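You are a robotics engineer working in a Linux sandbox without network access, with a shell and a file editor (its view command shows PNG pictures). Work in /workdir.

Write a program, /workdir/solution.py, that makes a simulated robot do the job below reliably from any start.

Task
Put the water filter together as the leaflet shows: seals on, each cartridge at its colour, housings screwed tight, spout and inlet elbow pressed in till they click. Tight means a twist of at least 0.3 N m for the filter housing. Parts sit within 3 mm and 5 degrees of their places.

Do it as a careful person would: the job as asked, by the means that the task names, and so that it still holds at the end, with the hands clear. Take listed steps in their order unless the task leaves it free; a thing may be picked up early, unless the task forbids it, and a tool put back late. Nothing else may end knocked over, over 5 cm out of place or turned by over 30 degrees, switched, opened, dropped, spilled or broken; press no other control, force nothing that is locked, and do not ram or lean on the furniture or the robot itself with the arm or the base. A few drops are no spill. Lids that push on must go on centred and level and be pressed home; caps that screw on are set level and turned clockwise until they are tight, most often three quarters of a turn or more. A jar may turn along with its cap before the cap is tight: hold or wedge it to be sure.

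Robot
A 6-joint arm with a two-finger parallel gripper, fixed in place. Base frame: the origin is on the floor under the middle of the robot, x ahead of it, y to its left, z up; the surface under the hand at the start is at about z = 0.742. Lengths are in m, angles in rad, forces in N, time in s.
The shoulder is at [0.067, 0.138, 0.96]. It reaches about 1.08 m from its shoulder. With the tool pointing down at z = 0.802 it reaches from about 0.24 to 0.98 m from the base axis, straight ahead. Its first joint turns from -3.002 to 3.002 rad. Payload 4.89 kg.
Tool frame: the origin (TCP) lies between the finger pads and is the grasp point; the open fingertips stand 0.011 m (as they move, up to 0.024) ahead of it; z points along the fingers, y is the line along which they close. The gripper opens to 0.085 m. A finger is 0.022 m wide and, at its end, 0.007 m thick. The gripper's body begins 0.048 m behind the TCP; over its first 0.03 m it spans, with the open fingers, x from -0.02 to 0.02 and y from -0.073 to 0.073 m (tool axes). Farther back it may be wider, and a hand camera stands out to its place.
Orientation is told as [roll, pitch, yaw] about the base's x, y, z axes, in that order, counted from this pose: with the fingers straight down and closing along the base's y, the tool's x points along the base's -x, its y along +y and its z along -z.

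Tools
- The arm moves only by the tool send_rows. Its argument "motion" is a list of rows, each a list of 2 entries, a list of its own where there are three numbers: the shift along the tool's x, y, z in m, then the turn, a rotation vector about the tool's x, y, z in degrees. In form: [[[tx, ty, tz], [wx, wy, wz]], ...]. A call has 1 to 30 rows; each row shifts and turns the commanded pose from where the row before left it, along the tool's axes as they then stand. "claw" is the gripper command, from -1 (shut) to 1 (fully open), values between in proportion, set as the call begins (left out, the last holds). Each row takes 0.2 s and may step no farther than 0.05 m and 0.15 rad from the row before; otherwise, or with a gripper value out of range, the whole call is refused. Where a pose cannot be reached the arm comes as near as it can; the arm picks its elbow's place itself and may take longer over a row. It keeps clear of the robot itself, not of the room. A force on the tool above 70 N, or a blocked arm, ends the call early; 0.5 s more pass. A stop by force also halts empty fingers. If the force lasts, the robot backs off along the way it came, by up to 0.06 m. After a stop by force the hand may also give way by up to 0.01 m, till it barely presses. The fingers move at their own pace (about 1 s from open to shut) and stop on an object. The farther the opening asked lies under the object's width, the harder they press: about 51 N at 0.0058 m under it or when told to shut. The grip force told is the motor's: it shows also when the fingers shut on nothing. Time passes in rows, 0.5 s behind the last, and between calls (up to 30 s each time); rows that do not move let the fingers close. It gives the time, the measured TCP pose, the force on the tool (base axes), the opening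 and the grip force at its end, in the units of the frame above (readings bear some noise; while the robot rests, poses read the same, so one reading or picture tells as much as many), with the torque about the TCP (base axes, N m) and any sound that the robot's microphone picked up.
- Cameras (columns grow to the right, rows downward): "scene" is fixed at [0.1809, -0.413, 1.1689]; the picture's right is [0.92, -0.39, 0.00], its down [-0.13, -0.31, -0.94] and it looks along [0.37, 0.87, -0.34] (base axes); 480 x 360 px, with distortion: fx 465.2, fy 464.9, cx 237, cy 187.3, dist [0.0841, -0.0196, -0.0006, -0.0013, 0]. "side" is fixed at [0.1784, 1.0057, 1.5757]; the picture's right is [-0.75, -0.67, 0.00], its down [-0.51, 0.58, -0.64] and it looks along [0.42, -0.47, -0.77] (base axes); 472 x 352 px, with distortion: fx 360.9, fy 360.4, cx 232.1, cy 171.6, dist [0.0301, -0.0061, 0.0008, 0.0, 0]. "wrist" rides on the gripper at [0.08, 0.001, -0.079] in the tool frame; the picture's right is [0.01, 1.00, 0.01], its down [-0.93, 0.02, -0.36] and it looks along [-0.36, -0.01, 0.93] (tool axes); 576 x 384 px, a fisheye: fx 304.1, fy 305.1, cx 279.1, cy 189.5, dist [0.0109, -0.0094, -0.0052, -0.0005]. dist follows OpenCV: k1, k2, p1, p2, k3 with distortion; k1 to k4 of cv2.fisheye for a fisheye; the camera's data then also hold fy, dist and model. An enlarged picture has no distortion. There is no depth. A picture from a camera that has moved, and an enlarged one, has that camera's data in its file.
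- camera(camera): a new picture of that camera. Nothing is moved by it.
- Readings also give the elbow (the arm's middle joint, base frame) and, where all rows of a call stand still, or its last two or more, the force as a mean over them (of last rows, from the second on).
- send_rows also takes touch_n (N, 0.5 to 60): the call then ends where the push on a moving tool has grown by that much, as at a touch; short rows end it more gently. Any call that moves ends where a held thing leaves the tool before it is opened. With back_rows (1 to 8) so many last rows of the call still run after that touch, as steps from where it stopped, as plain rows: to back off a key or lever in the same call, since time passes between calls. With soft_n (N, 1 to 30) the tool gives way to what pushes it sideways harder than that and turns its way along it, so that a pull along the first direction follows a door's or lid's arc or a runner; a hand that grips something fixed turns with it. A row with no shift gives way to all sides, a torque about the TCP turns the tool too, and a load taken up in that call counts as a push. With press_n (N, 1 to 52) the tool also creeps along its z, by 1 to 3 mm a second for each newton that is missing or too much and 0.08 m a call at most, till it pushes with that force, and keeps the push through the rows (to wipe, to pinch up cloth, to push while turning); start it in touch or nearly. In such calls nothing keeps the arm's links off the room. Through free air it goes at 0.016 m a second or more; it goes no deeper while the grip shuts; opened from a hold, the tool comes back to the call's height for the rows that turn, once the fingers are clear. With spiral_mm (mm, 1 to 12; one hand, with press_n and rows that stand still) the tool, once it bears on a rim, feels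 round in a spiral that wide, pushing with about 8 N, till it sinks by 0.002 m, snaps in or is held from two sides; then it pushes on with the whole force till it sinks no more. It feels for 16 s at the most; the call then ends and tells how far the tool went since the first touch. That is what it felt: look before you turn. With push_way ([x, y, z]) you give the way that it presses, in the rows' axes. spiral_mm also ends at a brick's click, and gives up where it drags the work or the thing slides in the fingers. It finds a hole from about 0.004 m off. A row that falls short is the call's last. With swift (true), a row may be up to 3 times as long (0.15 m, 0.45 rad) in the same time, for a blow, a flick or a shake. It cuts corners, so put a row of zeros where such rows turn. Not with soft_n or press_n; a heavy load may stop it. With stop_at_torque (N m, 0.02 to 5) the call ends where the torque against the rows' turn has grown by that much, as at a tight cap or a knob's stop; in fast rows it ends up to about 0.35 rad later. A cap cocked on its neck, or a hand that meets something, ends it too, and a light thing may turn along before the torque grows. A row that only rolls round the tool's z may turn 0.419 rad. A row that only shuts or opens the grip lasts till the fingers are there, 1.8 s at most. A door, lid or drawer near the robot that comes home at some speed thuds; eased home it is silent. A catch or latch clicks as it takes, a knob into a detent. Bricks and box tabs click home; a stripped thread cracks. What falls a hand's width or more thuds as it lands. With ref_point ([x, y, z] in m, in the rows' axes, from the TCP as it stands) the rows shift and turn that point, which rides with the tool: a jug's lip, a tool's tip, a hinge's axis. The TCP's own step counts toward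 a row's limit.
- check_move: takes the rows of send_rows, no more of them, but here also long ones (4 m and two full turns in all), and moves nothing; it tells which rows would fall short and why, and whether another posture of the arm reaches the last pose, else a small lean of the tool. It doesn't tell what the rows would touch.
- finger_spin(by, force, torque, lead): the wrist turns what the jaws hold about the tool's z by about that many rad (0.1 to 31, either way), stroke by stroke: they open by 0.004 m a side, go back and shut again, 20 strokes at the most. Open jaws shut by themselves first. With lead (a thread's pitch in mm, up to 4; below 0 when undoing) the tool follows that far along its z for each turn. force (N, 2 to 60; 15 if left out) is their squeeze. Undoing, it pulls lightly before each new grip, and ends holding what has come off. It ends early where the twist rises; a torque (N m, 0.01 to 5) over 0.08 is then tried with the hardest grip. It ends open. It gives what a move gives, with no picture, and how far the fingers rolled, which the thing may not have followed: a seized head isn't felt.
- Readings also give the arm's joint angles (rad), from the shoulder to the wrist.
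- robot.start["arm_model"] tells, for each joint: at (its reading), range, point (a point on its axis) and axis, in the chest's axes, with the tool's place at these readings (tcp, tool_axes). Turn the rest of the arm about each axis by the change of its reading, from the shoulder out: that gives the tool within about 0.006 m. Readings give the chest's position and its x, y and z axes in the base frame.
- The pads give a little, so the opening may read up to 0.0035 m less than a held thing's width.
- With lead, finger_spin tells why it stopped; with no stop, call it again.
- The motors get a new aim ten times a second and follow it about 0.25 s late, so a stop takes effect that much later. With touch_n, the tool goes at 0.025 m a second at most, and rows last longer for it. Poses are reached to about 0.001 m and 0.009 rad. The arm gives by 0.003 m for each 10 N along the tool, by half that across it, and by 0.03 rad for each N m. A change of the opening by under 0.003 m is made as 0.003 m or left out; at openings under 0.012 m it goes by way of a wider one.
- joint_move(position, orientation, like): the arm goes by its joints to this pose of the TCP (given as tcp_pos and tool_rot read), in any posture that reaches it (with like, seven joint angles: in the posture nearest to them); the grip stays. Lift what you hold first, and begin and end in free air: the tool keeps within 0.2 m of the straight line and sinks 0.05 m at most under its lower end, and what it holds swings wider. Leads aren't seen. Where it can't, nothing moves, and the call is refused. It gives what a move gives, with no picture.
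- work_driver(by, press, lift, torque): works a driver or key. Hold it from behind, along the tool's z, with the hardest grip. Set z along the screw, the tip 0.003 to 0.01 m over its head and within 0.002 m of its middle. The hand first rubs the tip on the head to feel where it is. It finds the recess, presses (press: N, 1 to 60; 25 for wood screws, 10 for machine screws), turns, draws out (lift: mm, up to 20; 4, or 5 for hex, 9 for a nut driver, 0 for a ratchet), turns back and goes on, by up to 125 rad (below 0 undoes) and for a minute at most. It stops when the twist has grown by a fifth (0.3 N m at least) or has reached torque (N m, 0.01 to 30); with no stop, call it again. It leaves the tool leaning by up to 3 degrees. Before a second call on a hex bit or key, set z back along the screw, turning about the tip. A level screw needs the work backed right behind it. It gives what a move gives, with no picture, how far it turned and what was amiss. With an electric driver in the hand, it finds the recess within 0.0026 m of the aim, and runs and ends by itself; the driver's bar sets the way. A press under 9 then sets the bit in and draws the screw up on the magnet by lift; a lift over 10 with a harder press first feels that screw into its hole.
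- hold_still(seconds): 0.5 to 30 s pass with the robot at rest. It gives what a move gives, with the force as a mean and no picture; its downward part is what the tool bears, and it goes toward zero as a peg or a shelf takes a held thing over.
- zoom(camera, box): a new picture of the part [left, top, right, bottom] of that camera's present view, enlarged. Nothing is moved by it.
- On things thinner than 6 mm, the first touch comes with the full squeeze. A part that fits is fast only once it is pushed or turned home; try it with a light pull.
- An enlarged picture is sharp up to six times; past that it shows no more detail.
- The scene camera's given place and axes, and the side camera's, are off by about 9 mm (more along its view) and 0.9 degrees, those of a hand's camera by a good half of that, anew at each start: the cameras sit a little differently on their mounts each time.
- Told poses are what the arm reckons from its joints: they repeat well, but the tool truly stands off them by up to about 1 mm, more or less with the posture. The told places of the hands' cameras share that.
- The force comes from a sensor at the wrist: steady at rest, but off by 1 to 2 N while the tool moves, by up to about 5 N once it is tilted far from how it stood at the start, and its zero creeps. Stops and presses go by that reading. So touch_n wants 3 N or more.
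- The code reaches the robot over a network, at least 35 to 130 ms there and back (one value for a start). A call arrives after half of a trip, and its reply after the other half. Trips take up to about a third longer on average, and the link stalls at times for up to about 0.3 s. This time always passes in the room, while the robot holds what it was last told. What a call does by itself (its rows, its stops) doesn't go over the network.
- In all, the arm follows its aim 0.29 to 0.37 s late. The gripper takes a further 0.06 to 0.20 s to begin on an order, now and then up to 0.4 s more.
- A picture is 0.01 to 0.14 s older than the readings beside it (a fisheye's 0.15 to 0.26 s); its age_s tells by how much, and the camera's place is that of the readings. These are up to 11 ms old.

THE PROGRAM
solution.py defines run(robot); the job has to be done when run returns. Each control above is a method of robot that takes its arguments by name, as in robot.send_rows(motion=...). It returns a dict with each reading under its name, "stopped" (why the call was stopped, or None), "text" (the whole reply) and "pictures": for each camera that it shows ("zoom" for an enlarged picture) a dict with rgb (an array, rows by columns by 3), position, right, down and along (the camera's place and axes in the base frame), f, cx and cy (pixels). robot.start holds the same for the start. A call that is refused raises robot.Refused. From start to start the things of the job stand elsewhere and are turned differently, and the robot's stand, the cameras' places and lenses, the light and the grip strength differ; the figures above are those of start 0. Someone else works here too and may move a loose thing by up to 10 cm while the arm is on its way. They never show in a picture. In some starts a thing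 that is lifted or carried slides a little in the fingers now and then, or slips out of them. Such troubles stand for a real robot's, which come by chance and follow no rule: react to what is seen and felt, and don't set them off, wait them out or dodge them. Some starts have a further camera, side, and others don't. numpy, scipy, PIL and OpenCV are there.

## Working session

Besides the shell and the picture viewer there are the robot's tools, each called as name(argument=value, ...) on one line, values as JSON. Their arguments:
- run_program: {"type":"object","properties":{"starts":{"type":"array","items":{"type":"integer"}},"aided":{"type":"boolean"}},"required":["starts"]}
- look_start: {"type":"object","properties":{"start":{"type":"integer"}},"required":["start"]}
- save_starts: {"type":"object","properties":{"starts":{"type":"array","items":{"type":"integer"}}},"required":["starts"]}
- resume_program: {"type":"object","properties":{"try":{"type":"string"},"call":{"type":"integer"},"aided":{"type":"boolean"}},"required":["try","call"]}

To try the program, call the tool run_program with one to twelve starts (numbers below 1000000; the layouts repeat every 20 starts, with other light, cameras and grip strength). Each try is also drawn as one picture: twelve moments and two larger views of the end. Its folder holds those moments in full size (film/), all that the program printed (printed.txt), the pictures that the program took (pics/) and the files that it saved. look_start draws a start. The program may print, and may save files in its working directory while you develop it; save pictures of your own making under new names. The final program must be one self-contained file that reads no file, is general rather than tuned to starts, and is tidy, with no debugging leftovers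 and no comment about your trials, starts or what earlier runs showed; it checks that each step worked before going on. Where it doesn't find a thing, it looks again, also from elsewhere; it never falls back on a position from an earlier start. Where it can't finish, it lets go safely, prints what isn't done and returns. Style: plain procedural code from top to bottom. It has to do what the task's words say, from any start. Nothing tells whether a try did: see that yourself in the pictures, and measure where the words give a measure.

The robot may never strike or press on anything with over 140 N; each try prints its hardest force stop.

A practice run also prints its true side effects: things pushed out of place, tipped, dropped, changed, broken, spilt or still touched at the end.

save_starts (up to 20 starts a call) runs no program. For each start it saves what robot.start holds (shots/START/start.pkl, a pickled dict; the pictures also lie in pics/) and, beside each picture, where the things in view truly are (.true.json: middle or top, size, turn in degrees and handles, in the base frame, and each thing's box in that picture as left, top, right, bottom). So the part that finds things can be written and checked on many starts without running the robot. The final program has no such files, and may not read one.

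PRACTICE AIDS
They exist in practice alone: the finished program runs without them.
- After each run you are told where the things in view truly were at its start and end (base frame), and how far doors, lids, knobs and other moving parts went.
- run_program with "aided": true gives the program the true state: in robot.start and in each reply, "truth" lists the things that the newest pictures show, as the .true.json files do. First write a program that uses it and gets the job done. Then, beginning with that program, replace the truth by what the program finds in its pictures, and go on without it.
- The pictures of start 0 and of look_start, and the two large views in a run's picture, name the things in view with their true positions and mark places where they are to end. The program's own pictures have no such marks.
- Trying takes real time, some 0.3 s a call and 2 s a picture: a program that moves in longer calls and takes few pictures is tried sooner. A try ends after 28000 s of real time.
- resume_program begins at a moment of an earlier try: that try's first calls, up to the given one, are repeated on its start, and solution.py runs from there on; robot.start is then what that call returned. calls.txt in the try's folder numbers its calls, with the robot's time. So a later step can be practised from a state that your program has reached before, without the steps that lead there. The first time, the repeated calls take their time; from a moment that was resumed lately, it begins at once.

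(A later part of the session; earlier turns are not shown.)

```bash
cd /workdir && cat src/30_camera.py src/32_room.py src/34_fit.py
```

```text
# ---------------------------------------------------------------- pictures

def camera_pose(picture):
    pose = np.eye(4)
    pose[:3] = np.c_[picture["right"], picture["down"], picture["along"], picture["position"]]
    return pose


def eye_of(job, view):
    """The camera's true pose for a view: the told one, corrected for how it sits on its bracket."""
    return view.told @ job.bracket


def pixels(view, points):
    """Where points, given in the camera's axes, lie in the picture."""
    if view.fisheye is None:
        return points[..., :2] / np.maximum(points[..., 2:], 0.01) * view.focal + view.centre
    radius = np.hypot(points[..., 0], points[..., 1]) + 1e-9
    angle = np.arctan2(radius, points[..., 2])
    stretch = np.polyval([*view.fisheye[::-1], 1], np.minimum(angle, 1.3) ** 2)
    return points[..., :2] * (angle * stretch / radius)[..., None] * view.focal + view.centre


def project(job, view, points):
    return pixels(view, apply(inv(eye_of(job, view)), points))


def tints(rgb):
    """Redness, blueness and brightness, as logarithms."""
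    r, g, b = np.moveaxis(np.log(rgb + 6), -1, 0)
    return np.stack([r - g, b - g, (r + g + b) / 3], -1)


def table_shading(tint, usual, spread):
    """The tint of the bare table all over a picture, with its shadows and sheen, which change over spread pixels."""
    small = cv2.resize(tint, None, fx=0.125, fy=0.125, interpolation=cv2.INTER_AREA)
    rough = cv2.resize(tint ** 2, small.shape[1::-1], interpolation=cv2.INTER_AREA) - small ** 2
    possible = (norm((small - usual) / [0.3, 0.25, 0.9], axis=2) < 1) & ((small - usual) @ [1, 0, 0.3] < 0.21)
    plain = possible / (1 + rough.sum(2) / 0.03 ** 2) ** 2
    shading = np.full_like(small, usual)
    for tolerance, blur in ((0.15, 6), (0.1, 4), (0.06, 2), (0.04, 1), (0.03, 1)):
        weight = plain / (1 + (((small - shading) / [1, 1, 2.5]) ** 2).sum(2) / tolerance ** 2) ** 2
        sums = cv2.GaussianBlur(np.dstack([(small - shading) * weight[..., None], weight]), (0, 0), blur * spread / 8)
        shading += sums[..., :3] / (sums[..., 3:] + 0.02)
    return cv2.resize(shading, tint.shape[1::-1])


def view_from(job, picture):
    """A picture of the hand's camera, its tints counted from the table's, which cancels exposure and shade."""
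    rgb = cv2.GaussianBlur(picture["rgb"].astype(np.float32), (0, 0), 0.8)
    tint = tints(rgb)
    if job.table_tint is None:              # the blue-green table is the least red of all large things
        lit = tint[tint[..., 2] > np.median(tint[..., 2]) - 0.5]
        job.table_tint = np.median(lit[lit[:, 0] < np.percentile(lit[:, 0], 40)], 0)
    shading = table_shading(tint, job.table_tint, 0.08 * picture["f"])
    typical = np.median(shading[::8, ::8], (0, 1))
    sheen = np.clip((shading[..., 2:] - typical[2]) / 0.1, 0, 1) * (shading - typical)
    return SimpleNamespace(
        rgb=rgb, off_table=tint - shading, tint=tint - shading + sheen, odds=None,
        grain=0.8 + 1.5 * np.median(np.abs(rgb[::4, 2:] - rgb[::4, :-2])),
        told=camera_pose(picture), tool=job.tool, opening=job.reading["opening"],
        centre=np.array([picture["cx"], picture["cy"]]), focal=np.array([picture["f"], picture.get("fy", picture["f"])]),
        fisheye=picture["dist"] if picture.get("model") == "fisheye" else None)


def unhidden(job, view, things=(), margin=2.0):
    """Mask of the picture that is covered neither by the fingers nor by these things."""
    mask = np.zeros(view.rgb.shape[:2], np.uint8)
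    cv2.circle(mask, (mask.shape[1] // 2, mask.shape[0] // 2), int(0.93 * view.focal[0]), 1, -1)
    hand = hand_balls(job, view.opening)
    local = apply(inv(eye_of(job, view)) @ view.tool, hand[:, :3])
    radii = hand[:, 3:] + margin * MM
    rims = pixels(view, local[:, None] + radii[:, None] * unit(lattice((-1, -1, -1), (1, 1, 1), 1)))
    shapes = list(rims[local[:, 2] > 1.5 * radii[:, 0]])
    for thing in things:
        for c in SHAPES[thing.kind]:
            rims = np.vstack([end + (r + margin) * spokes(c.axis, 16) for end, r in zip(c.ends, c.radii)])
            shapes.append(project(job, view, on_part(job, thing.pose, rims)))
        if thing.kind in BOXES:
            shapes.append(project(job, view, on_part(job, thing.pose, lattice(*BOXES[thing.kind], 60))))
    for shape in shapes:
        cv2.fillConvexPoly(mask, cv2.convexHull(shape.astype(np.int32)), 0)
    return mask


def sampled(image, places):
    """An image's values at these places; zero outside it."""
    flat = places.reshape(-1, 2).astype(np.float32)
    rows = np.resize(flat, (len(flat) // 1024 + 1, 1024, 2))
    values = cv2.remap(np.asarray(image, np.float32), rows, None, cv2.INTER_LINEAR)
    return values.reshape(rows.size // 2, -1)[:len(flat)].reshape(places.shape[:-1] + image.shape[2:])


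def wide_view(job):
    return view_from(job, job.robot.camera(camera="wrist")["pictures"]["wrist"])


def close_view(job, point, radius):
    """An enlarged picture of what lies within radius of a point."""
    local = apply(inv(job.tool @ job.camera), point)
    size = np.array(job.lens.rgb.shape[1::-1])
    half = np.clip(job.lens.focal[0] * np.arctan2(radius, norm(local)), 40, size[1] / 2 - 2)
    middle = np.clip(pixels(job.lens, local), half + 1, size - half - 1)
    box = np.r_[middle - half, middle + half].tolist()
    return view_from(job, job.robot.zoom(camera="wrist", box=box)["pictures"]["zoom"])


def go_and_look(job, point, distance, earlier, spin=False):
    """Takes the camera to where it sees a point from another side than in the earlier views.

    With spin the hand is also turned otherwise than it was then.
    """
    tree, hand = obstacles(job), hand_balls(job, job.reading["opening"], job.load, job.grasp)
    sides = [unit(view.told[:3, 3] - point) for view in earlier]
    options = []
    for slant, bearing in [(0, 0)] + [(s, b) for s in (18, 34) for b in range(0, 360, 30)]:
        sight = turn("z", bearing * DEG) @ turn("y", slant * DEG) @ turn("z", -bearing * DEG)
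        novelty = min([norm(sight[:3, 2] - side) for side in sides] + [0.75])
        blocked = tree.query(point + np.arange(0.06, 0.2, 0.01)[:, None] * sight[:3, 2])[0].min() < 0.015
        for yaw in np.arange(0, 360, 30) * DEG:
            pose = (shift(*point) @ sight @ shift(z=distance) @ turn("z", yaw) @ turn("y", 12 * DEG)
                    @ FINGERS_DOWN @ shift(*-job.camera[:3, 3]))
            joints = joints_for(job.arm, pose)
            if joints is not None:
                turned = min([norm(pose[:3, 0] - view.tool[:3, 0]) for view in earlier] + [1.3])
                effort = np.abs(joints - job.joints) @ [2, 2, 1, 1, 1, 1]
                options.append((novelty + spin * 0.5 * turned - 0.5 * blocked - 0.07 * effort, pose))
    for _, pose in sorted(options, key=lambda option: -option[0]):
        if clearance(job, tree, pose, hand) > 0.019:
            travel(job, pose)
            pause(job)
            return
    raise RuntimeError("there is no place to look from")


# ---------------------------------------------------------------- the table and the room

CELL = 0.004
GROUND = np.stack(np.meshgrid(np.arange(-0.5, 1.4, CELL), np.arange(-1.4, 1.4, CELL)), -1)


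def from_above(job, views, images, height):
    """The images laid onto the level plane at this height: one layer for each, NaN where it sees nothing."""
    plane = np.dstack([GROUND, np.full(GROUND.shape[:2], job.table + height)])
    layers = np.full((len(views), *GROUND.shape[:2]), np.nan, np.float32)
    for layer, view, image in zip(layers, views, images):
        steep = norm(GROUND - view.told[:2, 3], axis=2) < 1.5 * (view.told[2, 3] - job.table)
        places = project(job, view, plane[steep])
        seen = sampled(unhidden(job, view, margin=5), places) > 0.99
        layer[steep] = np.where(seen, sampled(image, places), np.nan)
    return layers


def average(layers):
    return np.nansum(layers, 0) / np.maximum(np.isfinite(layers).sum(0), 1)


def is_table(job, view):
    return (norm(view.off_table / [0.08, 0.08, 0.3], axis=2) < 1) & (tints(view.rgb)[..., 0] < job.table_tint[0] + 0.13)


def blobs(mask, least=1):
    """The connected patches of a mask, the largest first."""
    _, labels, stats, _ = cv2.connectedComponentsWithStats(mask.astype(np.uint8))
    return [labels == i + 1 for i in np.argsort(-stats[1:, 4]) if stats[i + 1, 4] >= least]


def within(sides, points, margin=0.0):
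    return (points[..., :2] @ sides[:, :2].T < sides[:, 2] - margin).all(-1)


def over_table(job, view):
    """Mask of the picture that has the table top behind it, and neither the leaflet nor the room."""
    cells = GROUND[::2, ::2][within(job.table_edges, GROUND[::2, ::2], 0.008)]
    cells = np.c_[cells, np.full(len(cells), job.table)]
    cells = cells[cKDTree(job.leaflet).query(cells, distance_upper_bound=0.009)[0] > 0.009]
    square = np.array([[-1, -1, 0], [1, -1, 0], [1, 1, 0], [-1, 1, 0]]) * CELL
    mask = np.zeros(view.rgb.shape[:2], np.uint8)
    for tile in project(job, view, cells[:, None] + square).astype(np.int32):
        cv2.fillConvexPoly(mask, tile, 1)
    return mask


def map_walls(job, views):
    """Bounds the hand's room by the robot's foot and the table seen so far: walls may stand just beyond it."""
    bare = average(from_above(job, views, [is_table(job, view) for view in views], 0)) > 0.5
    top = np.any(blobs(ndimage.binary_opening(bare, iterations=5), 1200) + [bare & False], 0)
    foot = job.arm.shoulder[:2] + 0.35 * spokes([0, 0, 1], 12)[:, :2]
    job.walls = ConvexHull(np.vstack([GROUND[top], foot])).equations * [1, 1, -1]
    job.table_edges = ConvexHull(GROUND[top]).equations * [1, 1, -1] if top.any() else job.walls


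def map_leaflet(job, views):
    """Points on the leaflet: the large pale board that leans back from its front edge."""
    paper = average(from_above(job, views, [painted(job, view, "white", "grey", "black") for view in views], 0)) > 0.6
    paper &= within(job.table_edges, GROUND)
    paper &= (abs((GROUND - job.base.pose[:2, 3]) @ job.base.pose[:2, :2]) > [0.2, 0.075]).any(2)
    disc = cv2.getStructuringElement(cv2.MORPH_ELLIPSE, (19, 19))
    paper = cv2.morphologyEx(ndimage.binary_fill_holes(paper).astype(np.uint8), cv2.MORPH_OPEN, disc)
    for patch in blobs(paper, 1200)[:1]:
        cells = GROUND[patch]
        frames = [turn("z", heading(cells.mean(0)) + angle * DEG) for angle in range(-70, 71)]
        spans = [cells @ frame[:2, :2] for frame in frames]
        best = np.argmax([(span[:, 0] < span[:, 0].min() + 0.012).sum() for span in spans])
        front, left = spans[best].min(0)
        left, right = np.percentile(spans[best][spans[best][:, 0] < front + 0.06, 1], (0, 100))
        wedge = lattice((front, left, 0), (front + 0.2, right, 0.28), 0.01)
        job.leaflet = apply(above(frames[best], job.table), wedge[wedge[:, 2] < 1.45 * (wedge[:, 0] - front) + 0.012])


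def tour(job, reach):
    """Wide views from above the table, as far as reach from the middle of the work."""
    stations = [shift(*job.arm.shoulder[:2], job.table + 0.34) @ turn("z", pan * DEG) @ shift(radius) @ FINGERS_DOWN
                for radius, step in ((0.42, 27), (0.75, 18)) for pan in range(-108, 109, step)]
    stations = [pose for pose in stations if norm(pose[:2, 3] - job.middle) < reach]
    slide(job, above(job.tool, np.clip(job.table + 0.3 - job.tool[2, 3], 0, 0.06)))
    views = [wide_view(job)]
    hand = hand_balls(job, FULL_OPENING)
    while True:
        map_walls(job, job.overview + views)
        tree = obstacles(job)
        safe = [pose for pose in stations if clearance(job, tree, pose, hand) > 0.019]
        if not safe:
            return views
        nearest = min(safe, key=lambda pose: norm(pose[:3, 3] - job.tool[:3, 3]))
        stations = [pose for pose in stations if pose is not nearest]
        travel(job, nearest, FULL_OPENING)
        pause(job)
        views.append(wide_view(job))


# ---------------------------------------------------------------- measuring a part by its edges

def ring_edge(centre, axis, radius, brighter=0):
    """Rows of point, direction and the way to the edge's brighter side (zero where that is unknown)."""
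    out = spokes(axis, int(2.5 * radius) + 6)
    return np.c_[centre + radius * out, np.cross(axis, out), brighter * out]


def line_edge(start, end, brighter=(0, 0, 0)):
    count = int(norm(np.subtract(end, start)) / 2.5) + 1
    points = np.linspace(start, end, 2 * count + 1)[1::2]
    return np.c_[points, np.tile([*unit(np.subtract(end, start)), *brighter], (count, 1))]


def outline(kind, eye):
    """The edges that a part shows to an eye, all in the part's own axes."""
    edges, cones, brighter = [], SHAPES[kind], int(kind == "base")
    if kind == "base":
        cones = cones[-2:]
        for x in NECK_X:
            corners = LABEL + [x, 0, 0]
            edges += [line_edge(a, b, unit(np.cross(b - a, UP))) for a, b in zip(corners, np.roll(corners, -1, 0))]
            edges.append(ring_edge((x, 0, NECK_HEIGHT), UP, 19.64, brighter))
    elif kind in BOXES:
        low, high = np.array(BOXES[kind], float)
        corners = lattice(low, high, 999)
        edges += [line_edge(a, b) for a in corners for b in corners if (a != b).sum() == 1 and (a <= b).all()
                  and ((a == b) & ((eye - a) * (2 * a - low - high) > 0)).any()]
    for c in cones:
        sight = eye - c.ends[0]
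        aside = sight - c.axis * (sight @ c.axis)
        cosine = (c.radii[0] + (c.radii[1] - c.radii[0]) * (sight @ c.axis) / c.length) / norm(aside)
        for sine in np.sqrt(1 - cosine ** 2) * np.array([1, -1]) if abs(cosine) < 1 else ():
            out = cosine * unit(aside) + sine * np.cross(c.axis, unit(aside))
            edges.append(line_edge(c.ends[0] + c.radii[0] * out, c.ends[1] + c.radii[1] * out, brighter * out))
        edges += [ring_edge(c.ends[end], c.axis, radius, brighter)
                  for end in c.rims for radius in (c.radii[end], c.bore) if radius]
    edges = np.vstack(edges)
    rays = edges[:, None, :3] + unit(eye - edges[:, None, :3]) * np.geomspace(0.8, 100, 26)[:, None]
    return edges[~inside(kind, rays, -0.08).any(1)]


def match_edges(job, kind, pose, view, mask, width, reach):
    """Pairs points of a part's outline with the picture's edges within width (mm) of them.

    First the outline as a whole is shifted, by up to reach (mm), to where it meets the most edges.
    """
    eye = apply(inv(pose), eye_of(job, view)[:3, 3]) / job.mm
    edges = outline(kind, eye)
    place, ahead, bright = (project(job, view, on_part(job, pose, edges[:, :3] + 0.1 * way))
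                            for way in (0, edges[:, 3:6], edges[:, 6:]))
    shown = sampled(mask, place) > 0.99
    if shown.sum() < 12:
        return None
    place, tangent, bright = place[shown], unit(ahead - place)[shown], (bright - place)[shown]
    normal = tangent @ [[0, 1], [-1, 0]]
    side = np.sign((bright * normal).sum(1))[:, None]
    per_mm = view.focal[0] / np.median(norm(edges[shown, :3] - eye, axis=1))
    width, reach = max(width * per_mm, 2.5), reach * per_mm
    half = int(width + 1.5 * reach) + 2
    across = place[:, None] + np.arange(-half - 1, half + 2)[:, None] * normal[:, None]
    profile = sum(sampled(view.rgb, across + step * tangent[:, None]) for step in (-2, 0, 2)) / 3
    slope = (profile[:, 2:] - profile[:, :-2]) / 2
    strength = np.where(side != 0, np.maximum(slope.mean(2) * side, 0), np.sqrt((slope ** 2).mean(2)))
    usable = sampled(mask, across) > 0.99
    strength *= (usable[:, 2:] & usable[:, :-2]) / view.grain
    rows = np.arange(len(place))
    shifts = lattice((-reach, -reach), (reach, reach), width / 3)
    expected = half + np.rint(shifts @ normal.T).astype(int)
    votes = ndimage.gaussian_filter1d(np.sqrt(strength), width / 3, axis=1)[rows, expected].sum(1)
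    off = (np.arange(2 * half + 1) - expected[votes.argmax(), :, None]) / width
    peaks = (strength == ndimage.maximum_filter1d(strength, 3, axis=1)) & (abs(off) <= 1) & (strength > 1)
    best = (peaks * np.sqrt(strength) * np.exp(-off ** 2))[:, 1:-1].argmax(1) + 1
    left, peak, right = (strength[rows, best + step] for step in (-1, 0, 1))
    offset = best - half + 0.5 * (left - right) / np.minimum(left - 2 * peak + right, -1e-6)
    found = peaks[rows, best]
    return SimpleNamespace(view=view, points=edges[shown][found, :3], normal=normal[found], per_mm=per_mm,
                           seen=(place + offset[:, None] * normal)[found], shown=len(place))


def fit(job, thing, views, freedom=(20, 20, 20, 0.5, 0.5, 0.5), axes=None, reach=3.0, calibrate=False):
    """The pose near the thing's own that best meets the edges in the views, and the share of edges met.

    freedom tells how far it may well shift along (mm) and turn about (rad) the given axes.
    To calibrate is to find the kit's size and the camera's seat as well.
    """
    pose = thing.pose
    if axes is None:
        axes = shift(*middle_of(job, thing))
    masks = [unhidden(job, view, in_front(job, view, thing)) for view in views]
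    scales = np.r_[np.array(freedom[:3]) * MM, freedom[3:], [0.05] + [10 * MM] * 3 + [0.02] * 3][:13 if calibrate else 6]
    mm, bracket = job.mm, job.bracket

    def moved(state):
        change = state * scales
        if calibrate:
            job.mm, job.bracket = mm * (1 + change[6]), bracket @ shift(*change[7:10]) @ twist(change[10:])
        return axes @ shift(*change[:3]) @ twist(change[3:6]) @ inv(axes) @ thing.pose

    def misses(state):
        trial = moved(state)
        return np.concatenate([((project(job, m.view, on_part(job, trial, m.points)) - m.seen) * m.normal).sum(1)
                               / m.per_mm for m in matches])

    state = np.zeros(len(scales))
    for width, shifting in ((3, reach), (2, reach / 2), (1.5, 0), (1, 0), (0.7, 0)):
        matches = [match_edges(job, thing.kind, pose, view, mask, width, shifting) for view, mask in zip(views, masks)]
        matches = [match for match in matches if match]
        if not matches:
            return thing.pose, 0.0
        miss = misses(state)
        slopes = np.array([misses(state + 1e-4 * step) - miss for step in np.eye(len(state))]).T / 1e-4
        step = np.zeros(len(state))
        for tolerance in np.geomspace(width + shifting, width / 3, 10):
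            weighted = slopes.T * 0.3 / (1 + ((miss + slopes @ step) / tolerance) ** 2)
            step = -np.linalg.solve(weighted @ slopes + np.eye(len(state)), weighted @ miss + state)
        state += step
        pose = moved(state)
    near = np.concatenate([np.full(len(match.points), max(0.6, 1 / match.per_mm)) for match in matches])
    return pose, (np.abs(misses(state)) < near).sum() / max(sum(match.shown for match in matches), 50)


def middle_of(job, thing):
    return on_part(job, thing.pose, MIDDLES[thing.kind])


def in_front(job, view, thing):
    """The other things that may hide a thing in a view."""
    eye = view.told[:3, 3]
    depth = np.inf if thing.kind in BOXES else norm(middle_of(job, thing) - eye)
    return [other for other in job.things if other is not thing and other.pose is not None
            and other.kind not in (*BOXES, "seal") and norm(middle_of(job, other) - eye) < depth]
```

```bash
cd /workdir && cat src/36_search.py src/50_grasp.py dev/lib.py dev/det.py dev/close.py dev/collect.py dev/util.py
```

```text
# ---------------------------------------------------------------- finding a part by its colours

# Redness, blueness and brightness counted from white, and how far each may stray.
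PAINTS = {
    "white": ((0.0, -0.01, -0.1), (0.05, 0.06, 0.26)), "blue": ((-0.55, 0.57, -0.9), (0.22, 0.16, 0.45)),
    "black": ((0.0, 0.04, -1.6), (0.08, 0.08, 0.3)), "red": ((0.7, -0.28, -0.9), (0.22, 0.16, 0.4)),
    "wood": ((0.2, -0.34, -0.55), (0.08, 0.1, 0.4)), "pale blue": ((-0.17, 0.1, -0.3), (0.06, 0.07, 0.17)),
    "grey": ((-0.03, -0.05, -0.7), (0.08, 0.12, 0.4)),
}


def beads(path, radius, *paints):
    """Places along a path where a part of this radius shows one of these paints."""
    path = np.array(path, float)
    return SimpleNamespace(points=(path[1:] + path[:-1]) / 2, ways=unit(np.diff(path, axis=0)),
                           radius=radius, paints=paints)


def upward(low, high, count):
    return np.linspace(low * UP, high * UP, count + 1)


def looks_of(thing):
    """What to look for; the search starts where the first entry's paint is seen."""
    chrome, clear = ("glassy", "grey", "white", "black"), ("glassy", "grey", "white", "pale blue")
    return {
        "seal": [beads(26.2 * spokes(UP, 12)[np.arange(13) % 12] + 2 * UP, 2, "red")],
        "cartridge": [beads(upward(8, 88, 6), 18, thing.colour), beads(upward(0, 96, 9), 18, thing.colour, "grey")],
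        "housing": [beads(upward(0, 104, 9), 26, *clear), beads(upward(1, 17, 3), 27, "pale blue")],
        "holder": [beads([(x, 0, 12) for x in np.linspace(-40, 40, 6)], 42, "wood"),
                   beads([(0, y, 12) for y in np.linspace(-44, 44, 6)], 38, "wood")],
        "elbow": [beads(upward(17, 49, 4), 8.8, "white"), beads(upward(1, 15, 2), 5, "white", "grey"),
                  beads([(12, 0, 40), (20, 0, 40)], 7.4, "white", "grey"), beads([(24, 0, 40), (26, 0, 40)], 5.9, "blue")],
        "spout": [beads(upward(17, 52, 4), 11, *chrome), beads(upward(2, 14, 1), 5, *chrome),
                  beads(upward(60, 117, 4), 4.4, *chrome), beads(TUBE[1:6], 4.4, *chrome), beads(TUBE[5:], 4.4, *chrome)],
        "base": [beads([(x, 0, -8) for x in np.linspace(-170, 170, 9)], 58, "white")]
        + [beads(upward(6, 18, 1) + [x, 0, 0], 10, "blue") for x in PORT_X.values()]
        + [beads([(x, -41, 0) for x in np.linspace(-120, 120, 10)], 8, "blue", "black")],
    }[thing.kind]


def painted(job, view, *paints):
    """How likely each pixel is to show one of the paints."""
    if view.odds is None:
        strays = {name: (view.tint - np.float32(job.white + middle)) / np.float32(spread)
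                  for name, (middle, spread) in PAINTS.items()}
        strays["table"] = (view.off_table - np.float32([0, 0, -0.03])) / np.float32([0.026, 0.024, 0.07])
        view.odds = {name: (1 + np.einsum("ijk,ijk->ij", stray, stray) / 8) ** -6 for name, stray in strays.items()}
        edges = np.hypot(cv2.Sobel(view.rgb, -1, 1, 0), cv2.Sobel(view.rgb, -1, 0, 1)).mean(2) > 8 * view.grain
        gap = 0.018 * view.focal[0]
        glassy = ndimage.distance_transform_edt(ndimage.distance_transform_edt(~edges) < gap) > gap + 2.5
        view.odds["glassy"] = 10 * view.odds["table"] * glassy + 0.002      # the table, seen through or mirrored
        view.odds["table"] *= 10 * ~glassy
        total = sum(view.odds.values())
        wood, table = (ndimage.maximum_filter(view.odds[name] > 0.7 * total, 7) for name in ("wood", "table"))
        view.odds = {name: odds / total * (name in ("wood", "table", "red", "blue") or ~(wood & table))
                     for name, odds in view.odds.items()}                   # where the two meet they blend to grey
    return sum(view.odds[name] for name in paints)


def likeness(job, looks, poses, views, images):
    """For each pose, how much more of a part's paints the views show inside its outline than beside it."""
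    total = 0
    for look in looks:
        ends = np.stack([look.points, look.points + look.ways]) * job.mm
        ends = np.einsum("pij,ebj->epbi", poses[:, :3, :3], ends) + poses[:, None, :3, 3]
        offsets = np.array([-0.6, 0, 0.6, -1.1, 1.1]) * look.radius + [0, 0, 0, -4, 4]
        contrast, weight = 0, 0.5
        for view, image in zip(views, images):
            local = apply(inv(eye_of(job, view)), ends).astype(np.float32)
            place, ahead = pixels(view, local)
            across = unit(ahead - place)[..., ::-1] * [1, -1] * view.focal * job.mm / norm(local[0], axis=2)[..., None]
            paint, seen = np.moveaxis(sampled(image[look.paints], place + offsets[:, None, None, None] * across), -1, 0)
            contrast += seen.min(0) * (paint[:3].mean(0) - 0.6 * paint[3:].max(0) - 0.4 * paint[3:].mean(0))
            weight += seen.min(0)
        total += np.sqrt(np.maximum((contrast / weight).mean(1), 0) + 0.02)
    return (total / len(looks)) ** 2 - 0.02


def lowest(job, kind, poses):
    """Height of a part's lowest point for each pose."""
    return (poses[..., 2, :3] @ CORNERS[kind].T).min(-1) * job.mm + poses[..., 2, 3]


def stirred(poses, pivot, distance, angle, random):
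    """The poses, each shifted and turned about a point of the part at random; half of them stay as level as they are."""
    size = random.random((len(poses), 1)) + 0.2
    level = random.random((len(poses), 1)) < 0.5
    rotations = Rotation.from_rotvec(random.normal(size=(len(poses), 3)) * angle * size * (1 - level * [1, 1, 0]))
    result = poses.copy()
    rolls = Rotation.from_rotvec(random.uniform(-np.pi, np.pi, size.shape) * (random.random(size.shape) < 0.15) * UP)
    result[:, :3, :3] = rotations.as_matrix() @ poses[:, :3, :3] @ rolls.as_matrix()
    result[:, :3, 3] += ((poses - result)[:, :3, :3] @ pivot
                         + random.normal(size=(len(poses), 3)) * distance * size * (1 - level * UP))
    return result


def best_poses_near(job, thing, spot, views, images):
    """Lets many poses round a spot climb towards more likeness, dropping the worse ones as it goes."""
    looks = looks_of(thing)
    sideways = [turn("x", np.pi / 2), turn("x", -np.pi / 2)] * 2
    rests = [np.eye(4)] + {"base": [], "seal": [], "holder": [turn("x", np.pi)],
                           "housing": sideways + [turn("x", np.pi)]}.get(thing.kind, sideways)
    tipping = np.array([0, 0, 0.4] if thing.kind in BOXES else [1, 1, 1])
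    pivot, size = looks[0].points.mean(0) * job.mm, 0.004 + 0.08 * np.ptp(looks[0].points) * MM
    poses = np.array([turn("z", 2 * np.pi * i / 300) @ rests[i % len(rests)] for i in range(300)])
    poses[:, :3, 3] = spot - poses[:, :3, :3] @ pivot
    scores = np.full(len(poses), -1.0)
    for keep, distance, angle in np.geomspace((100, size, 0.25), (2, 0.0015, 0.04), 13):
        young = stirred(np.repeat(poses, max(300 // len(poses), 5), 0), pivot, distance, angle * tipping, job.random)
        gap = lowest(job, thing.kind, young) - job.table
        drop = np.where((job.random.random(len(gap)) < 0.25) | (thing.kind in BOXES), gap, np.minimum(gap, 0))
        young[:, 2, 3] -= drop
        fitness = likeness(job, looks, young, views, images) - 0.8 * (gap - drop)
        fitness -= 0.2 * abs(young[:, 2, 2]) * norm(young[:, 2, :2], axis=1)        # things seldom rest aslant
        best = fitness.reshape(len(poses), -1).argmax(1) + np.arange(0, len(young), len(young) // len(poses))
        poses = np.where((fitness[best] > scores)[:, None, None], young[best], poses)
        scores = np.maximum(fitness[best], scores)
        order = np.argsort(-scores)[:round(keep)]
        poses, scores = poses[order], scores[order]
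    return zip(scores, poses)


def candidates(job, thing, views, tries, centre=None, reach=np.inf):
    """Where in the views a thing may lie, the likeliest first, leaving out what other things explain."""
    looks = looks_of(thing)
    images = []
    known = [other for other in job.things
             if other is not thing and other.pose is not None and other.kind not in (*BOXES, "seal")]
    for view in views:
        shown = unhidden(job, view, known, margin=4) * over_table(job, view)
        images.append({look.paints: np.dstack([painted(job, view, *look.paints), shown]) for look in looks})
    size = max(looks[0].radius, 0.25 * np.ptp(looks[0].points)) * 0.7 * MM / CELL
    heights = np.array([0.01, 0.025, 0.045, 0.075])
    layers = np.array([average(from_above(job, views, [image[looks[0].paints].prod(2) for image in images], height))
                       for height in heights]) ** 2
    layers = np.array([cv2.GaussianBlur(layer, (0, 0), size) - 1.4 * cv2.GaussianBlur(layer, (0, 0), 2.5 * size)
                       for layer in layers])
    layer, row, column = np.nonzero((layers == ndimage.maximum_filter(layers, (3, 7, 7))) & (layers > 0.01))
    spots = np.c_[GROUND[row, column], job.table + heights[layer]][np.argsort(-layers[layer, row, column])]
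    spots = spots[within(job.table_edges, spots, 0.02) & (centre is None or norm(spots - centre, axis=1) < reach)]
    found = []
    for spot in spots[~taken(job, thing, spots, 6)][:tries]:
        near = np.argsort([norm(project(job, view, spot) - view.centre + [0, 40]) for view in views])[:5]
        best = [views[i] for i in near]
        found += [(score, pose, best) for score, pose in best_poses_near(job, thing, spot, best, [images[i] for i in near])]
    guesses = []
    for score, pose, best in sorted(found, key=lambda entry: -entry[0])[:tries]:
        guess = copy(thing)
        guess.pose = pose
        guess.pose, guess.support = fit(job, guess, best)
        guess.score = score * guess.support
        guesses.append(guess)
    return sorted(guesses, key=lambda guess: -guess.score)


def taken(job, thing, points, margin=0.0):
    """Which points lie in the leaflet, or in or within margin (mm) of another thing than this."""
    result = cKDTree(job.leaflet).query(points)[0] < 0.009
    for other in job.things:
        if other is not thing and other.pose is not None:
            twin = other.kind == thing.kind
            if twin or "seal" not in (other.kind, thing.kind):
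                growth = -2 if other.kind == "holder" and not twin else margin
                result |= inside(other.kind, apply(inv(other.pose), points) / job.mm, growth, solid=True)
    return result


def has_room(job, thing, guess):
    core = np.vstack([look.points for look in looks_of(guess)])
    return taken(job, thing, on_part(job, guess.pose, core), 3).mean() < 0.2


# ---------------------------------------------------------------- choosing grasps

def grasps_across(job, pose, centre, closing, width, reach, tilts, spare=12.0):
    """Grasps that close along an axis through a point of a part (its own axes, mm).

    The hand leans about that axis by each of the tilts, with its camera on either side. The pads'
    lowest corner comes reach below the point. Each grasp's pose is the tool's in the part's axes.
    """
    across = pose[:3, :3] @ unit(np.array(closing, float))
    if abs(across[2]) > 0.72:
        return []
    width, reach = width * job.mm, reach * job.mm
    grasps = []
    for side in (across, -across):
        upright = shift(*on_part(job, pose, centre))
        x = unit(np.cross(side, [0, 0, -1]))
        upright[:3, :3] = np.c_[x, side, np.cross(x, side)]
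        for tilt in np.array(tilts) * DEG:
            along = 5.5 * MM * np.sin(2 * tilt) if reach < 12 * MM else 0.0
            depth = (reach - (11 * MM - abs(along)) * abs(np.sin(tilt))) / np.cos(tilt)
            tool = upright @ turn("y", tilt) @ shift(along, 0, depth - fingertip(width))
            grasps.append(SimpleNamespace(pose=inv(pose) @ tool, width=width, cost=0.0,
                                          opening=min(width + spare * MM, FULL_OPENING)))
    return grasps


def pick_clearance(job, tree, pose, grasp):
    """Least gap on the way in to a grasp and while the fingers shut."""
    tool = pose @ grasp.pose
    gap = clearance(job, tree, tool, hand_balls(job, grasp.width), floor=0.012)
    if gap < -0.005:
        return gap
    return min(gap, line_clearance(job, tree, tool @ shift(z=-0.06), tool, hand_balls(job, grasp.opening), 0.012))


import glob,sys,pickle,time
sys.path.insert(0,'dev')
from util import *
exec(compile(''.join(open(f).read() for f in sorted(glob.glob('src/*.py'))),'/tmp/all.py','exec'))
open('/tmp/all.py','w').write(''.join(open(f).read() for f in sorted(glob.glob('src/*.py'))))
def blank(st):
    job=SimpleNamespace(arm=arm_geometry(st),mm=MM,table=.742,things=[],clutter=np.zeros((1,3)),walls=np.zeros((0,3)),load=None,grasp=None,bracket=np.eye(4),table_tint=None,overview=[],leaflet=np.zeros((1,3)),random=np.random.default_rng(0))
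    note(job,st); job.camera=inv(job.tool)@camera_pose(st['pictures']['wrist']); job.lens=view_from(job,st['pictures']['wrist']); return job
def dataset(s):
    D=pickle.load(open(glob.glob(f'runs/0[12][09]_start{s}/data.pkl')[-1],'rb')); job=blank(D['start'])
    def mk(raw): note(job,raw[1]); return view_from(job,raw[0])
    D['mk']=mk; return job,D
def calibrated(s):
    job,D=dataset(s); V=[D['mk'](r) for r in D['survey']]; f=f'/tmp/cal{s}.pkl'
    B=[t for t in D['truth'] if t['name']=='filter base'][0]
    base=SimpleNamespace(kind='base',colour=None,pose=shift(*B['centre'][:2],.778)@turn('z',B['yaw']*DEG)); job.things=[base]; job.base=base
    if not os.path.exists(f):
        C=[D['mk'](r) for r in D['base']]
        for W,reach in ((V,12),(C,8),(C,1)): base.pose,sup=fit(job,base,W,(30,30,30,0,0,.2),reach=reach,calibrate=True)
        pickle.dump((base.pose,job.mm,job.bracket),open(f,'wb'))
    base.pose,job.mm,job.bracket=pickle.load(open(f,'rb')); job.table=base.pose[2,3]-36*job.mm; job.overview=V
    T=np.vstack([v.tint[::3,::3].reshape(-1,3) for v in V]); job.white=np.median(T[T[:,2]>np.percentile(T[:,2],97)],0)
    return job,D,V
exec(open('dev/lib.py').read())
ims=[]
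NAME={'seal':'housing seal','housing':'filter housing','spout':'filter spout','elbow':'inlet elbow','rack':'seal holder'}
for s in map(int,sys.argv[1:]):
    job,D,V=calibrated(s); t0=time.time(); map_walls(job,V); map_leaflet(job,V); line=f'{s}'
    for kind,colour,n in [('holder',None,2),('seal',None,3)]+[('cartridge',c,1) for c in COLOURS[::-1]]+[('elbow',None,1),('housing',None,3),('spout',None,1)]:
        th=SimpleNamespace(kind=kind,colour=colour,pose=None); F=candidates(job,th,V,4+2*n+6*(kind=='spout')); line+=f' | {colour or kind}'; got=[]
        T=[t for t in D['truth'] if t['name']==NAME.get(kind,f'{colour} filter cartridge') or kind=='holder' and t['name'] in('elbow holder','spout holder')]
        for th in F:
            sc=th.score; m=middle_of(job,th)
            if not has_room(job,th,th): continue
            got.append(m); e=min([norm(m-t['centre'])*1000 for t in T]+[999])
            line+=(' %.2f/%.0f'%(sc,e) if len(got)<=n else ' (%.2f)'%sc).replace(' 0.',' .').replace('(0.','(.')
            if len(got)>n: break
            job.things.append(th)
    print(line,'%.0fs'%(time.time()-t0))
    T=[t for t in D['truth'] if t['name']=='filter spout'][0]; F=F[:3]+[min(F,key=lambda g:norm(middle_of(job,g)-T['centre']))]
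    for th in F:
        m=middle_of(job,th); v=min(V,key=lambda v:norm(project(job,v,m)-v.centre+[0,40])); im=cv2.resize(v.rgb.astype(np.uint8),None,fx=2,fy=2)
        dots(im,2*project(job,v,on_part(job,th.pose,outline(th.kind,apply(inv(th.pose),eye_of(job,v)[:3,3])/job.mm)[::2,:3])),(255,0,255),.5)
        im=cv2.getRectSubPix(im,(330,330),tuple(2*project(job,v,m))); cv2.putText(im,'%d %.2f %.2f e%.0f'%(s,th.score/(th.support+1e-9),th.support,1000*norm(m-T['centre'])),(3,20),0,.7,(255,255,0),2); ims.append(im)
sheet(ims,8,200)
exec(open('dev/lib.py').read())
ims=[]
for s in map(int,sys.argv[2:]):
    job,D,V=calibrated(s); t0=time.time(); map_walls(job,V); map_leaflet(job,V); line=f'{s}'; res=[]
    for t,W in sorted(D['close'],key=lambda c:c[0]['name'][::-1]):
        if len(W)<2: continue
        W=[D['mk'](w) for w in W]; kind=t['name'].split()[-1]; th=SimpleNamespace(kind=kind,colour=t['name'].split()[0],pose=None)
        F=candidates(job,th,W,3+2*(kind=='spout'),np.array(t['centre']),.09)
        if not F: line+=' | NONE '+kind; continue
        g=F[0]; o=[f for f in F if norm(middle_of(job,f)-middle_of(job,g))>.01]; res.append((t,g))
        line+=' | %s %.2f %.2f e%.0f'%(kind[:2],g.score/g.support,g.support,1000*norm(middle_of(job,g)-t['centre']))+(' (%.2f)'%max(f.support for f in o) if o else '')
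        if kind in sys.argv[1]:
            for v in W[:2]:
                im=v.rgb.astype(np.uint8); dots(im,project(job,v,on_part(job,g.pose,outline(g.kind,apply(inv(g.pose),eye_of(job,v)[:3,3])/job.mm)[:,:3])),(255,0,255),1); ims.append(im[70:-70,70:-70])
    print(line.replace(' 0.',' .').replace('(0.','(.'),'%.0fs'%(time.time()-t0)); pickle.dump(res,open(f'/tmp/close{s}.pkl','wb'))
if ims: sheet(ims,6,300)
import pickle,time
_vf=view_from
def view_from(job,picture):
    v=_vf(job,picture); v.raw=(dict(picture),{k:job.reading[k] for k in('tcp_pos','tool_rot','joint angles','opening')}); return v
def run(robot):
    job=SimpleNamespace(robot=robot,arm=arm_geometry(robot.start),mm=MM,table=.742,things=[],clutter=np.zeros((1,3)),walls=np.zeros((0,3)),load=None,grasp=None,bracket=np.eye(4),table_tint=None,overview=[])
    note(job,robot.start); job.camera=inv(job.tool)@camera_pose(robot.start['pictures']['wrist']); job.lens=view_from(job,robot.start['pictures']['wrist'])
    sc=camera_pose(robot.start['pictures']['scene']); job.middle=(sc[:3,3]+sc[:3,2]*(.85-sc[2,3])/sc[2,2])[:2]
    T={}; D={'start':robot.start}
    def tr(r):
        for t in r['truth']:
            if not any(k[0]==t['name'] and norm(np.array(k[1])-t['centre'])<.02 for k in T): T[(t['name'],tuple(t['centre']))]=t
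        return r
    tr(robot.start); B=[t for t in T.values() if t['name']=='filter base'][0]
    globals()['wide_view']=lambda job:view_from(job,tr(robot.camera(camera='wrist'))['pictures']['wrist'])
    D['survey']=[v.raw for v in tour(job,.48)]
    cl=[]
    for t in T.values():
        s=np.array(t['size'])/2
        if t['name']=='leaflet': cl.append(apply(shift(*t['centre'])@turn('z',t['yaw']*DEG),lattice(-s,s,.02)))
        elif t['name']!='filter base': cl.append(lattice((*(np.array(t['centre'][:2])-.02),t['foot_top_z'][0]),(*(np.array(t['centre'][:2])+.02),t['foot_top_z'][1]),.02))
    job.clutter=np.vstack(cl); V=[]
    for i in range(8):
        p=apply(shift(*B['centre'])@turn('z',B['yaw']*DEG),[(-.08,.08)[i%2],0,0]); go_and_look(job,p,(.22,.22,.32)[i%3],V,True); V.append(close_view(job,p,.11))
    D['base']=[v.raw for v in V]; D['close']=[]; done=set()
    for t in sorted(T.values(),key=lambda t:heading(t['centre'])):
        n=t['name']; rad={'filter housing':.09,'filter spout':.11,'inlet elbow':.06,'housing seal':.05,'blue filter cartridge':.07,'white filter cartridge':.07,'black filter cartridge':.07}.get(n)
        if rad is None or n in done: continue
        if n=='housing seal': done.add(n)
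        V=[]; p=np.array(t['centre'])
        for i in range(3 if n in('filter spout','inlet elbow') else 2):
            try: go_and_look(job,p,.27,V); V.append(close_view(job,p,rad))
            except RuntimeError as e: print(n,e)
        D['close'].append((t,[v.raw for v in V]))
    D['truth']=list(T.values())
    pickle.dump(D,open('data.pkl','wb'))
import json, glob, numpy as np, cv2, os
def loadpic(f):
    d=json.load(open(f[:-4]+'.json'))
    for k in ('position','right','down','along','dist'):
        if k in d: d[k]=np.array(d[k],float)
    d['rgb']=cv2.imread(f)[:,:,::-1].copy(); d['file']=f
    return d
def sheet(ims,cols,cell,out='pics/m.png',labels=None):
    H=max(int(round(im.shape[0]*cell/max(im.shape[:2]))) for im in ims); o=[]
    for i,im in enumerate(ims):
        im=np.clip(im,0,255).astype(np.uint8)
        if im.ndim==2: im=np.dstack([im]*3)
        s=cell/max(im.shape[:2]); im=cv2.resize(im,(int(round(im.shape[1]*s)),int(round(im.shape[0]*s))),interpolation=cv2.INTER_AREA if s<1 else cv2.INTER_LINEAR)
        c=np.zeros((H,cell,3),np.uint8); c[:im.shape[0],:im.shape[1]]=im
        if labels: cv2.putText(c,str(labels[i]),(3,14),0,0.45,(255,255,0),1)
        o.append(c)
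    while len(o)%cols: o.append(o[0]*0)
    cv2.imwrite(out,np.vstack([np.hstack(o[i:i+cols]) for i in range(0,len(o),cols)])[:,:,::-1])
def dots(im,u,col=(255,0,255),r=1):
    for p in np.reshape(u,(-1,2)):
        if np.all(np.abs(p)<5000): cv2.circle(im,(int(round(p[0]*16)),int(round(p[1]*16))),int(r*16),col,-1,cv2.LINE_AA,4)
    return im
def truth_of(s):
    T={}
    for f in glob.glob(f'shots/{s}/pics/*.true.json'):
        for t in json.load(open(f))['things']: T[(t['name'],tuple(t.get('centre',t.get('top'))))]=t
    return list(T.values())
```

```bash
cd /workdir && ls runs shots pics /tmp/*.pkl; cat dev/exp_head.py; ls runs/019_start40; ls runs/019_start40/film | head -20
```

```text
/tmp/cal.pkl
/tmp/cal40.pkl
/tmp/cal41.pkl
/tmp/cal42.pkl
/tmp/cal43.pkl
/tmp/cal44.pkl
/tmp/cal45.pkl
/tmp/cal46.pkl
/tmp/cal47.pkl
/tmp/cal48.pkl
/tmp/close40.pkl
/tmp/close41.pkl
/tmp/close42.pkl
/tmp/close43.pkl
/tmp/close44.pkl
/tmp/close45.pkl
/tmp/close46.pkl
/tmp/close47.pkl
/tmp/close48.pkl

pics:
m.png
m2.png
m_scene0.png
m_scene1.png
m_side0.png
m_side1.png
m_wrist0.png
m_wrist1.png

runs:
002_start0
003_start0
004_start0
005_start0
006_start0
007_start0
008_start0
009_start0
010_start0
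011_start0
012_start0
013_start0
014_start0
015_start0
016_start0
018_start0
018_start1
018_start7
018_start8
019_start40
019_start41
019_start42
019_start43
019_start44
019_start45
019_start46
019_start47
019_start48
019_start49

shots:
0
1
10
1008
11
12
13
14
15
16
17
18
19
2
20
21
28
3
4
5
6
7
8
9
def say(job,tag):
    r=job.reading; extra=[l for l in r['text'].split('\n') if not l.startswith(('clock','tcp_pos','tool_rot','ft_force','wrist_t','opening','finger_f','joint','elbow','chest','stops so','mean force'))]
    print(tag,np.round(np.array(r['tcp_pos'])*1000,1),r['ft_force'],r['wrist_torque'],r['opening'],'|'.join(extra).split('; the commanded')[0])
def project0(pic,P):
    q=(np.array(P)-pic['position'])@np.array([pic['right'],pic['down'],pic['along']]).T
    if pic.get('model')=='fisheye':
        r=np.hypot(*q[:2]); xy=q[:2]*np.arctan2(r,q[2])/r
    else: xy=q[:2]/q[2]
    return xy*pic['f']+[pic['cx'],pic['cy']]
def zoom0(job,P,rad,cam='wrist'):
    pic=dict(job.pics[cam])
    if cam=='wrist':
        M=job.tool@job.camera; pic['right'],pic['down'],pic['along'],pic['position']=M[:3].T
    u=project0(pic,P); h=pic['f']*rad/norm(np.array(P)-pic['position']); H,W=pic['rgb'].shape[:2]
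    return job.robot.zoom(camera=cam,box=np.clip([u[0]-h,u[1]-h,u[0]+h,u[1]+h],0,[W,H,W,H]).tolist())
def mkjob(robot):
    job=SimpleNamespace(robot=robot,arm=arm_geometry(robot.start),mm=MM,table=.742,things=[],clutter=np.zeros((1,3)),walls=np.zeros((0,3)),load=None,grasp=None)
    note(job,robot.hold_still(seconds=.5)); job.pics={c:robot.start.get('pictures',{}).get(c) or robot.camera(camera=c)['pictures'][c] for c in ('wrist','scene')}; w=job.pics['wrist']; C=np.eye(4); C[:3]=np.c_[w['right'],w['down'],w['along'],w['position']]; job.camera=inv(job.tool)@C
    return job
BASE=shift(.57165,.52258,.778)@turn('z',np.radians(-95.11))
def lying(p,az): return shift(*p)@turn('z',az)@turn('y',np.pi/2)@turn('z',np.pi)   # x up
def gr(h,beta,az=0,flip=0): return shift(z=h)@turn('z',az)@turn('y',beta)@turn('x',np.pi)@turn('z',flip*np.pi)
calls.txt
data.pkl
film
film.png
pics
printed.txt
solution.py
00_0s.png
01_13s.png
02_29s.png
03_40s.png
04_56s.png
05_68s.png
06_76s.png
07_88s.png
08_101s.png
09_114s.png
10_127s.png
11_138s.png
```

View /workdir/start0/pics/000_scene.png

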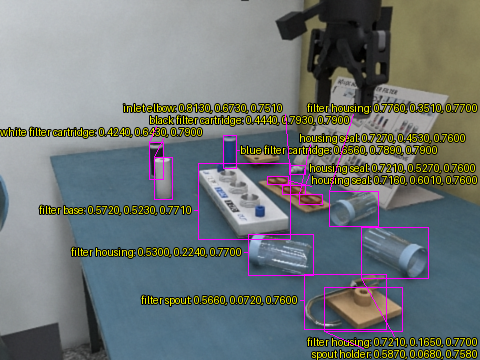

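```bash
cd /workdir && time python dev/close.py cartridge 40 41 42
```

```text
40 | ca .41 .46 e27 (.16) | ca .71 .97 e1 | ca .57 .99 e1 | ho .68 .90 e1 | ho .66 .29 e20 | ho .69 .85 e2 | se .69 1.00 e1 (.50) | sp .48 .53 e4 (.19) | el .39 .60 e13 (.23) 10s
41 | ca .36 .95 e1 (.19) | ca .70 .96 e1 | ca .63 .97 e1 | ho .72 .49 e9 (.29) | ho .67 .59 e7 | ho .35 .51 e16 | se .60 1.00 e0 (.34) | sp .26 .28 e27 (.17) | el .59 .93 e0 (.41) 9s
42 | ca .62 .44 e25 | ca .71 .93 e2 (.07) | ca .66 .95 e3 | ho .73 .39 e8 | ho .73 .40 e7 | ho .73 .34 e12 | se .46 .74 e4 (.78) | sp .48 .49 e2 (.24) | el .66 .90 e2 (.21) 10s
real	0m30.312s
user	0m33.815s
sys	0m0.509s
```

View /workdir/pics/m.png

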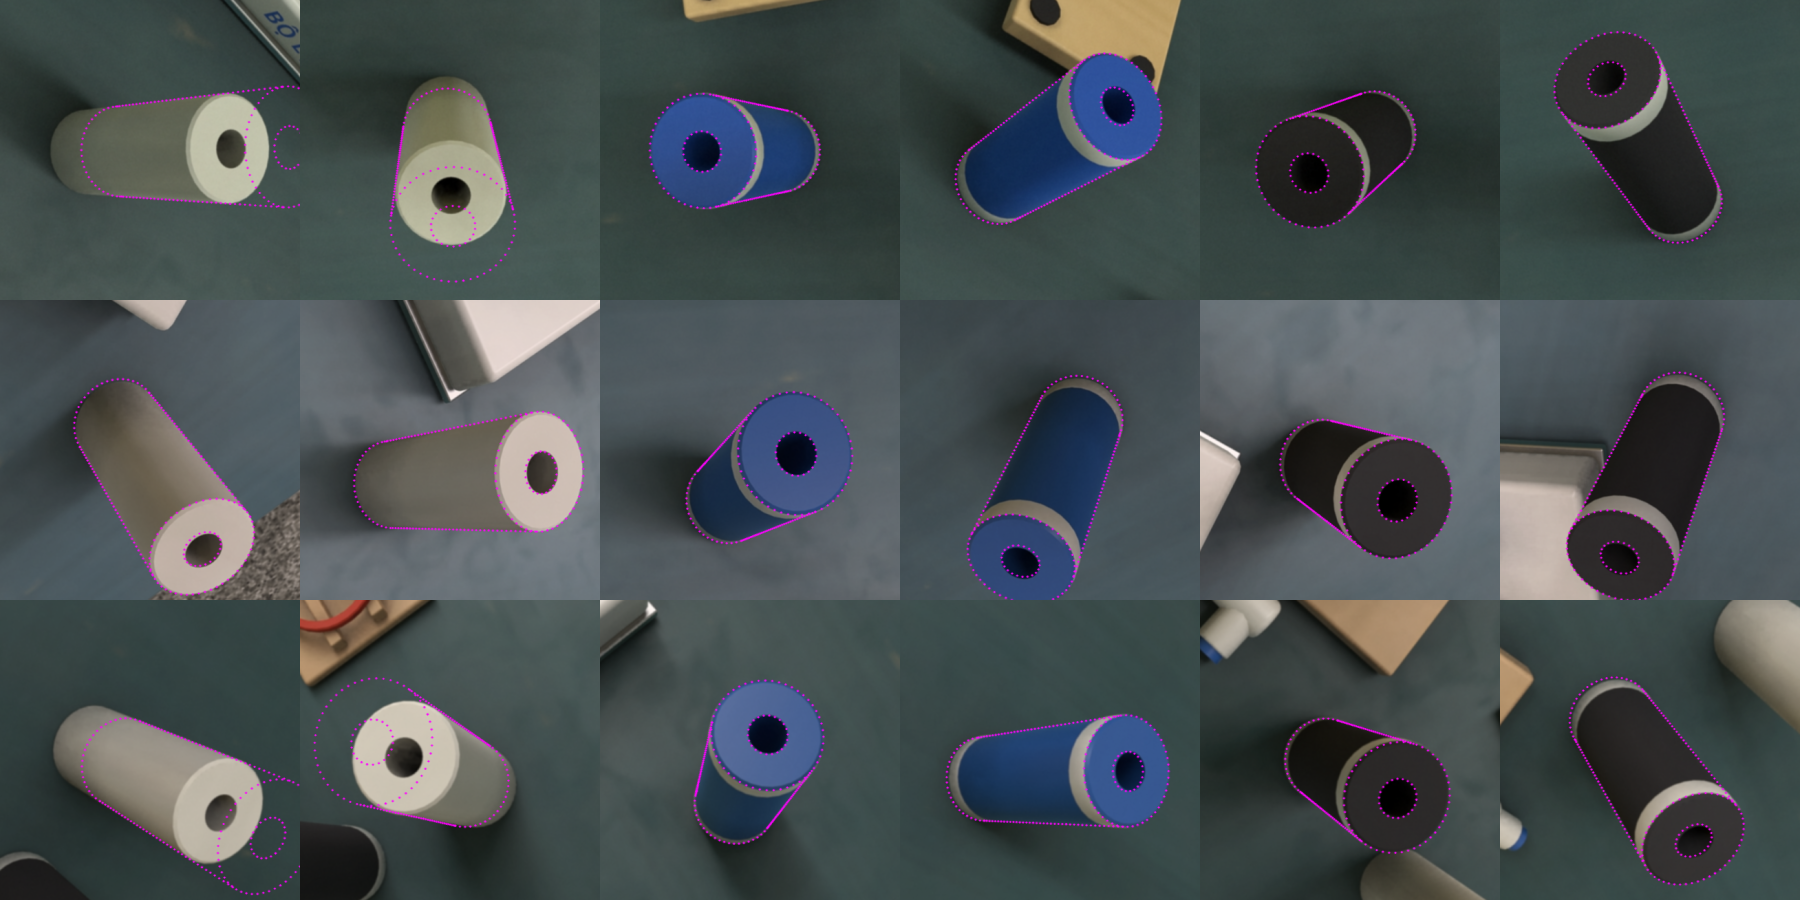

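```bash
cd /workdir && time python dev/close.py housing 40 41 42
```

```text
40 | ca .41 .46 e27 (.16) | ca .71 .97 e1 | ca .57 .99 e1 | ho .68 .90 e1 | ho .66 .29 e20 | ho .69 .85 e2 | se .69 1.00 e1 (.50) | sp .48 .53 e4 (.19) | el .39 .60 e13 (.23) 10s
41 | ca .36 .95 e1 (.19) | ca .70 .96 e1 | ca .63 .97 e1 | ho .72 .49 e9 (.29) | ho .67 .59 e7 | ho .35 .51 e16 | se .60 1.00 e0 (.34) | sp .26 .28 e27 (.17) | el .59 .93 e0 (.41) 10s
42 | ca .62 .44 e25 | ca .71 .93 e2 (.07) | ca .66 .95 e3 | ho .73 .39 e8 | ho .73 .40 e7 | ho .73 .34 e12 | se .46 .74 e4 (.78) | sp .48 .49 e2 (.24) | el .66 .90 e2 (.21) 10s
real	0m30.270s
user	0m33.956s
sys	0m0.457s
```

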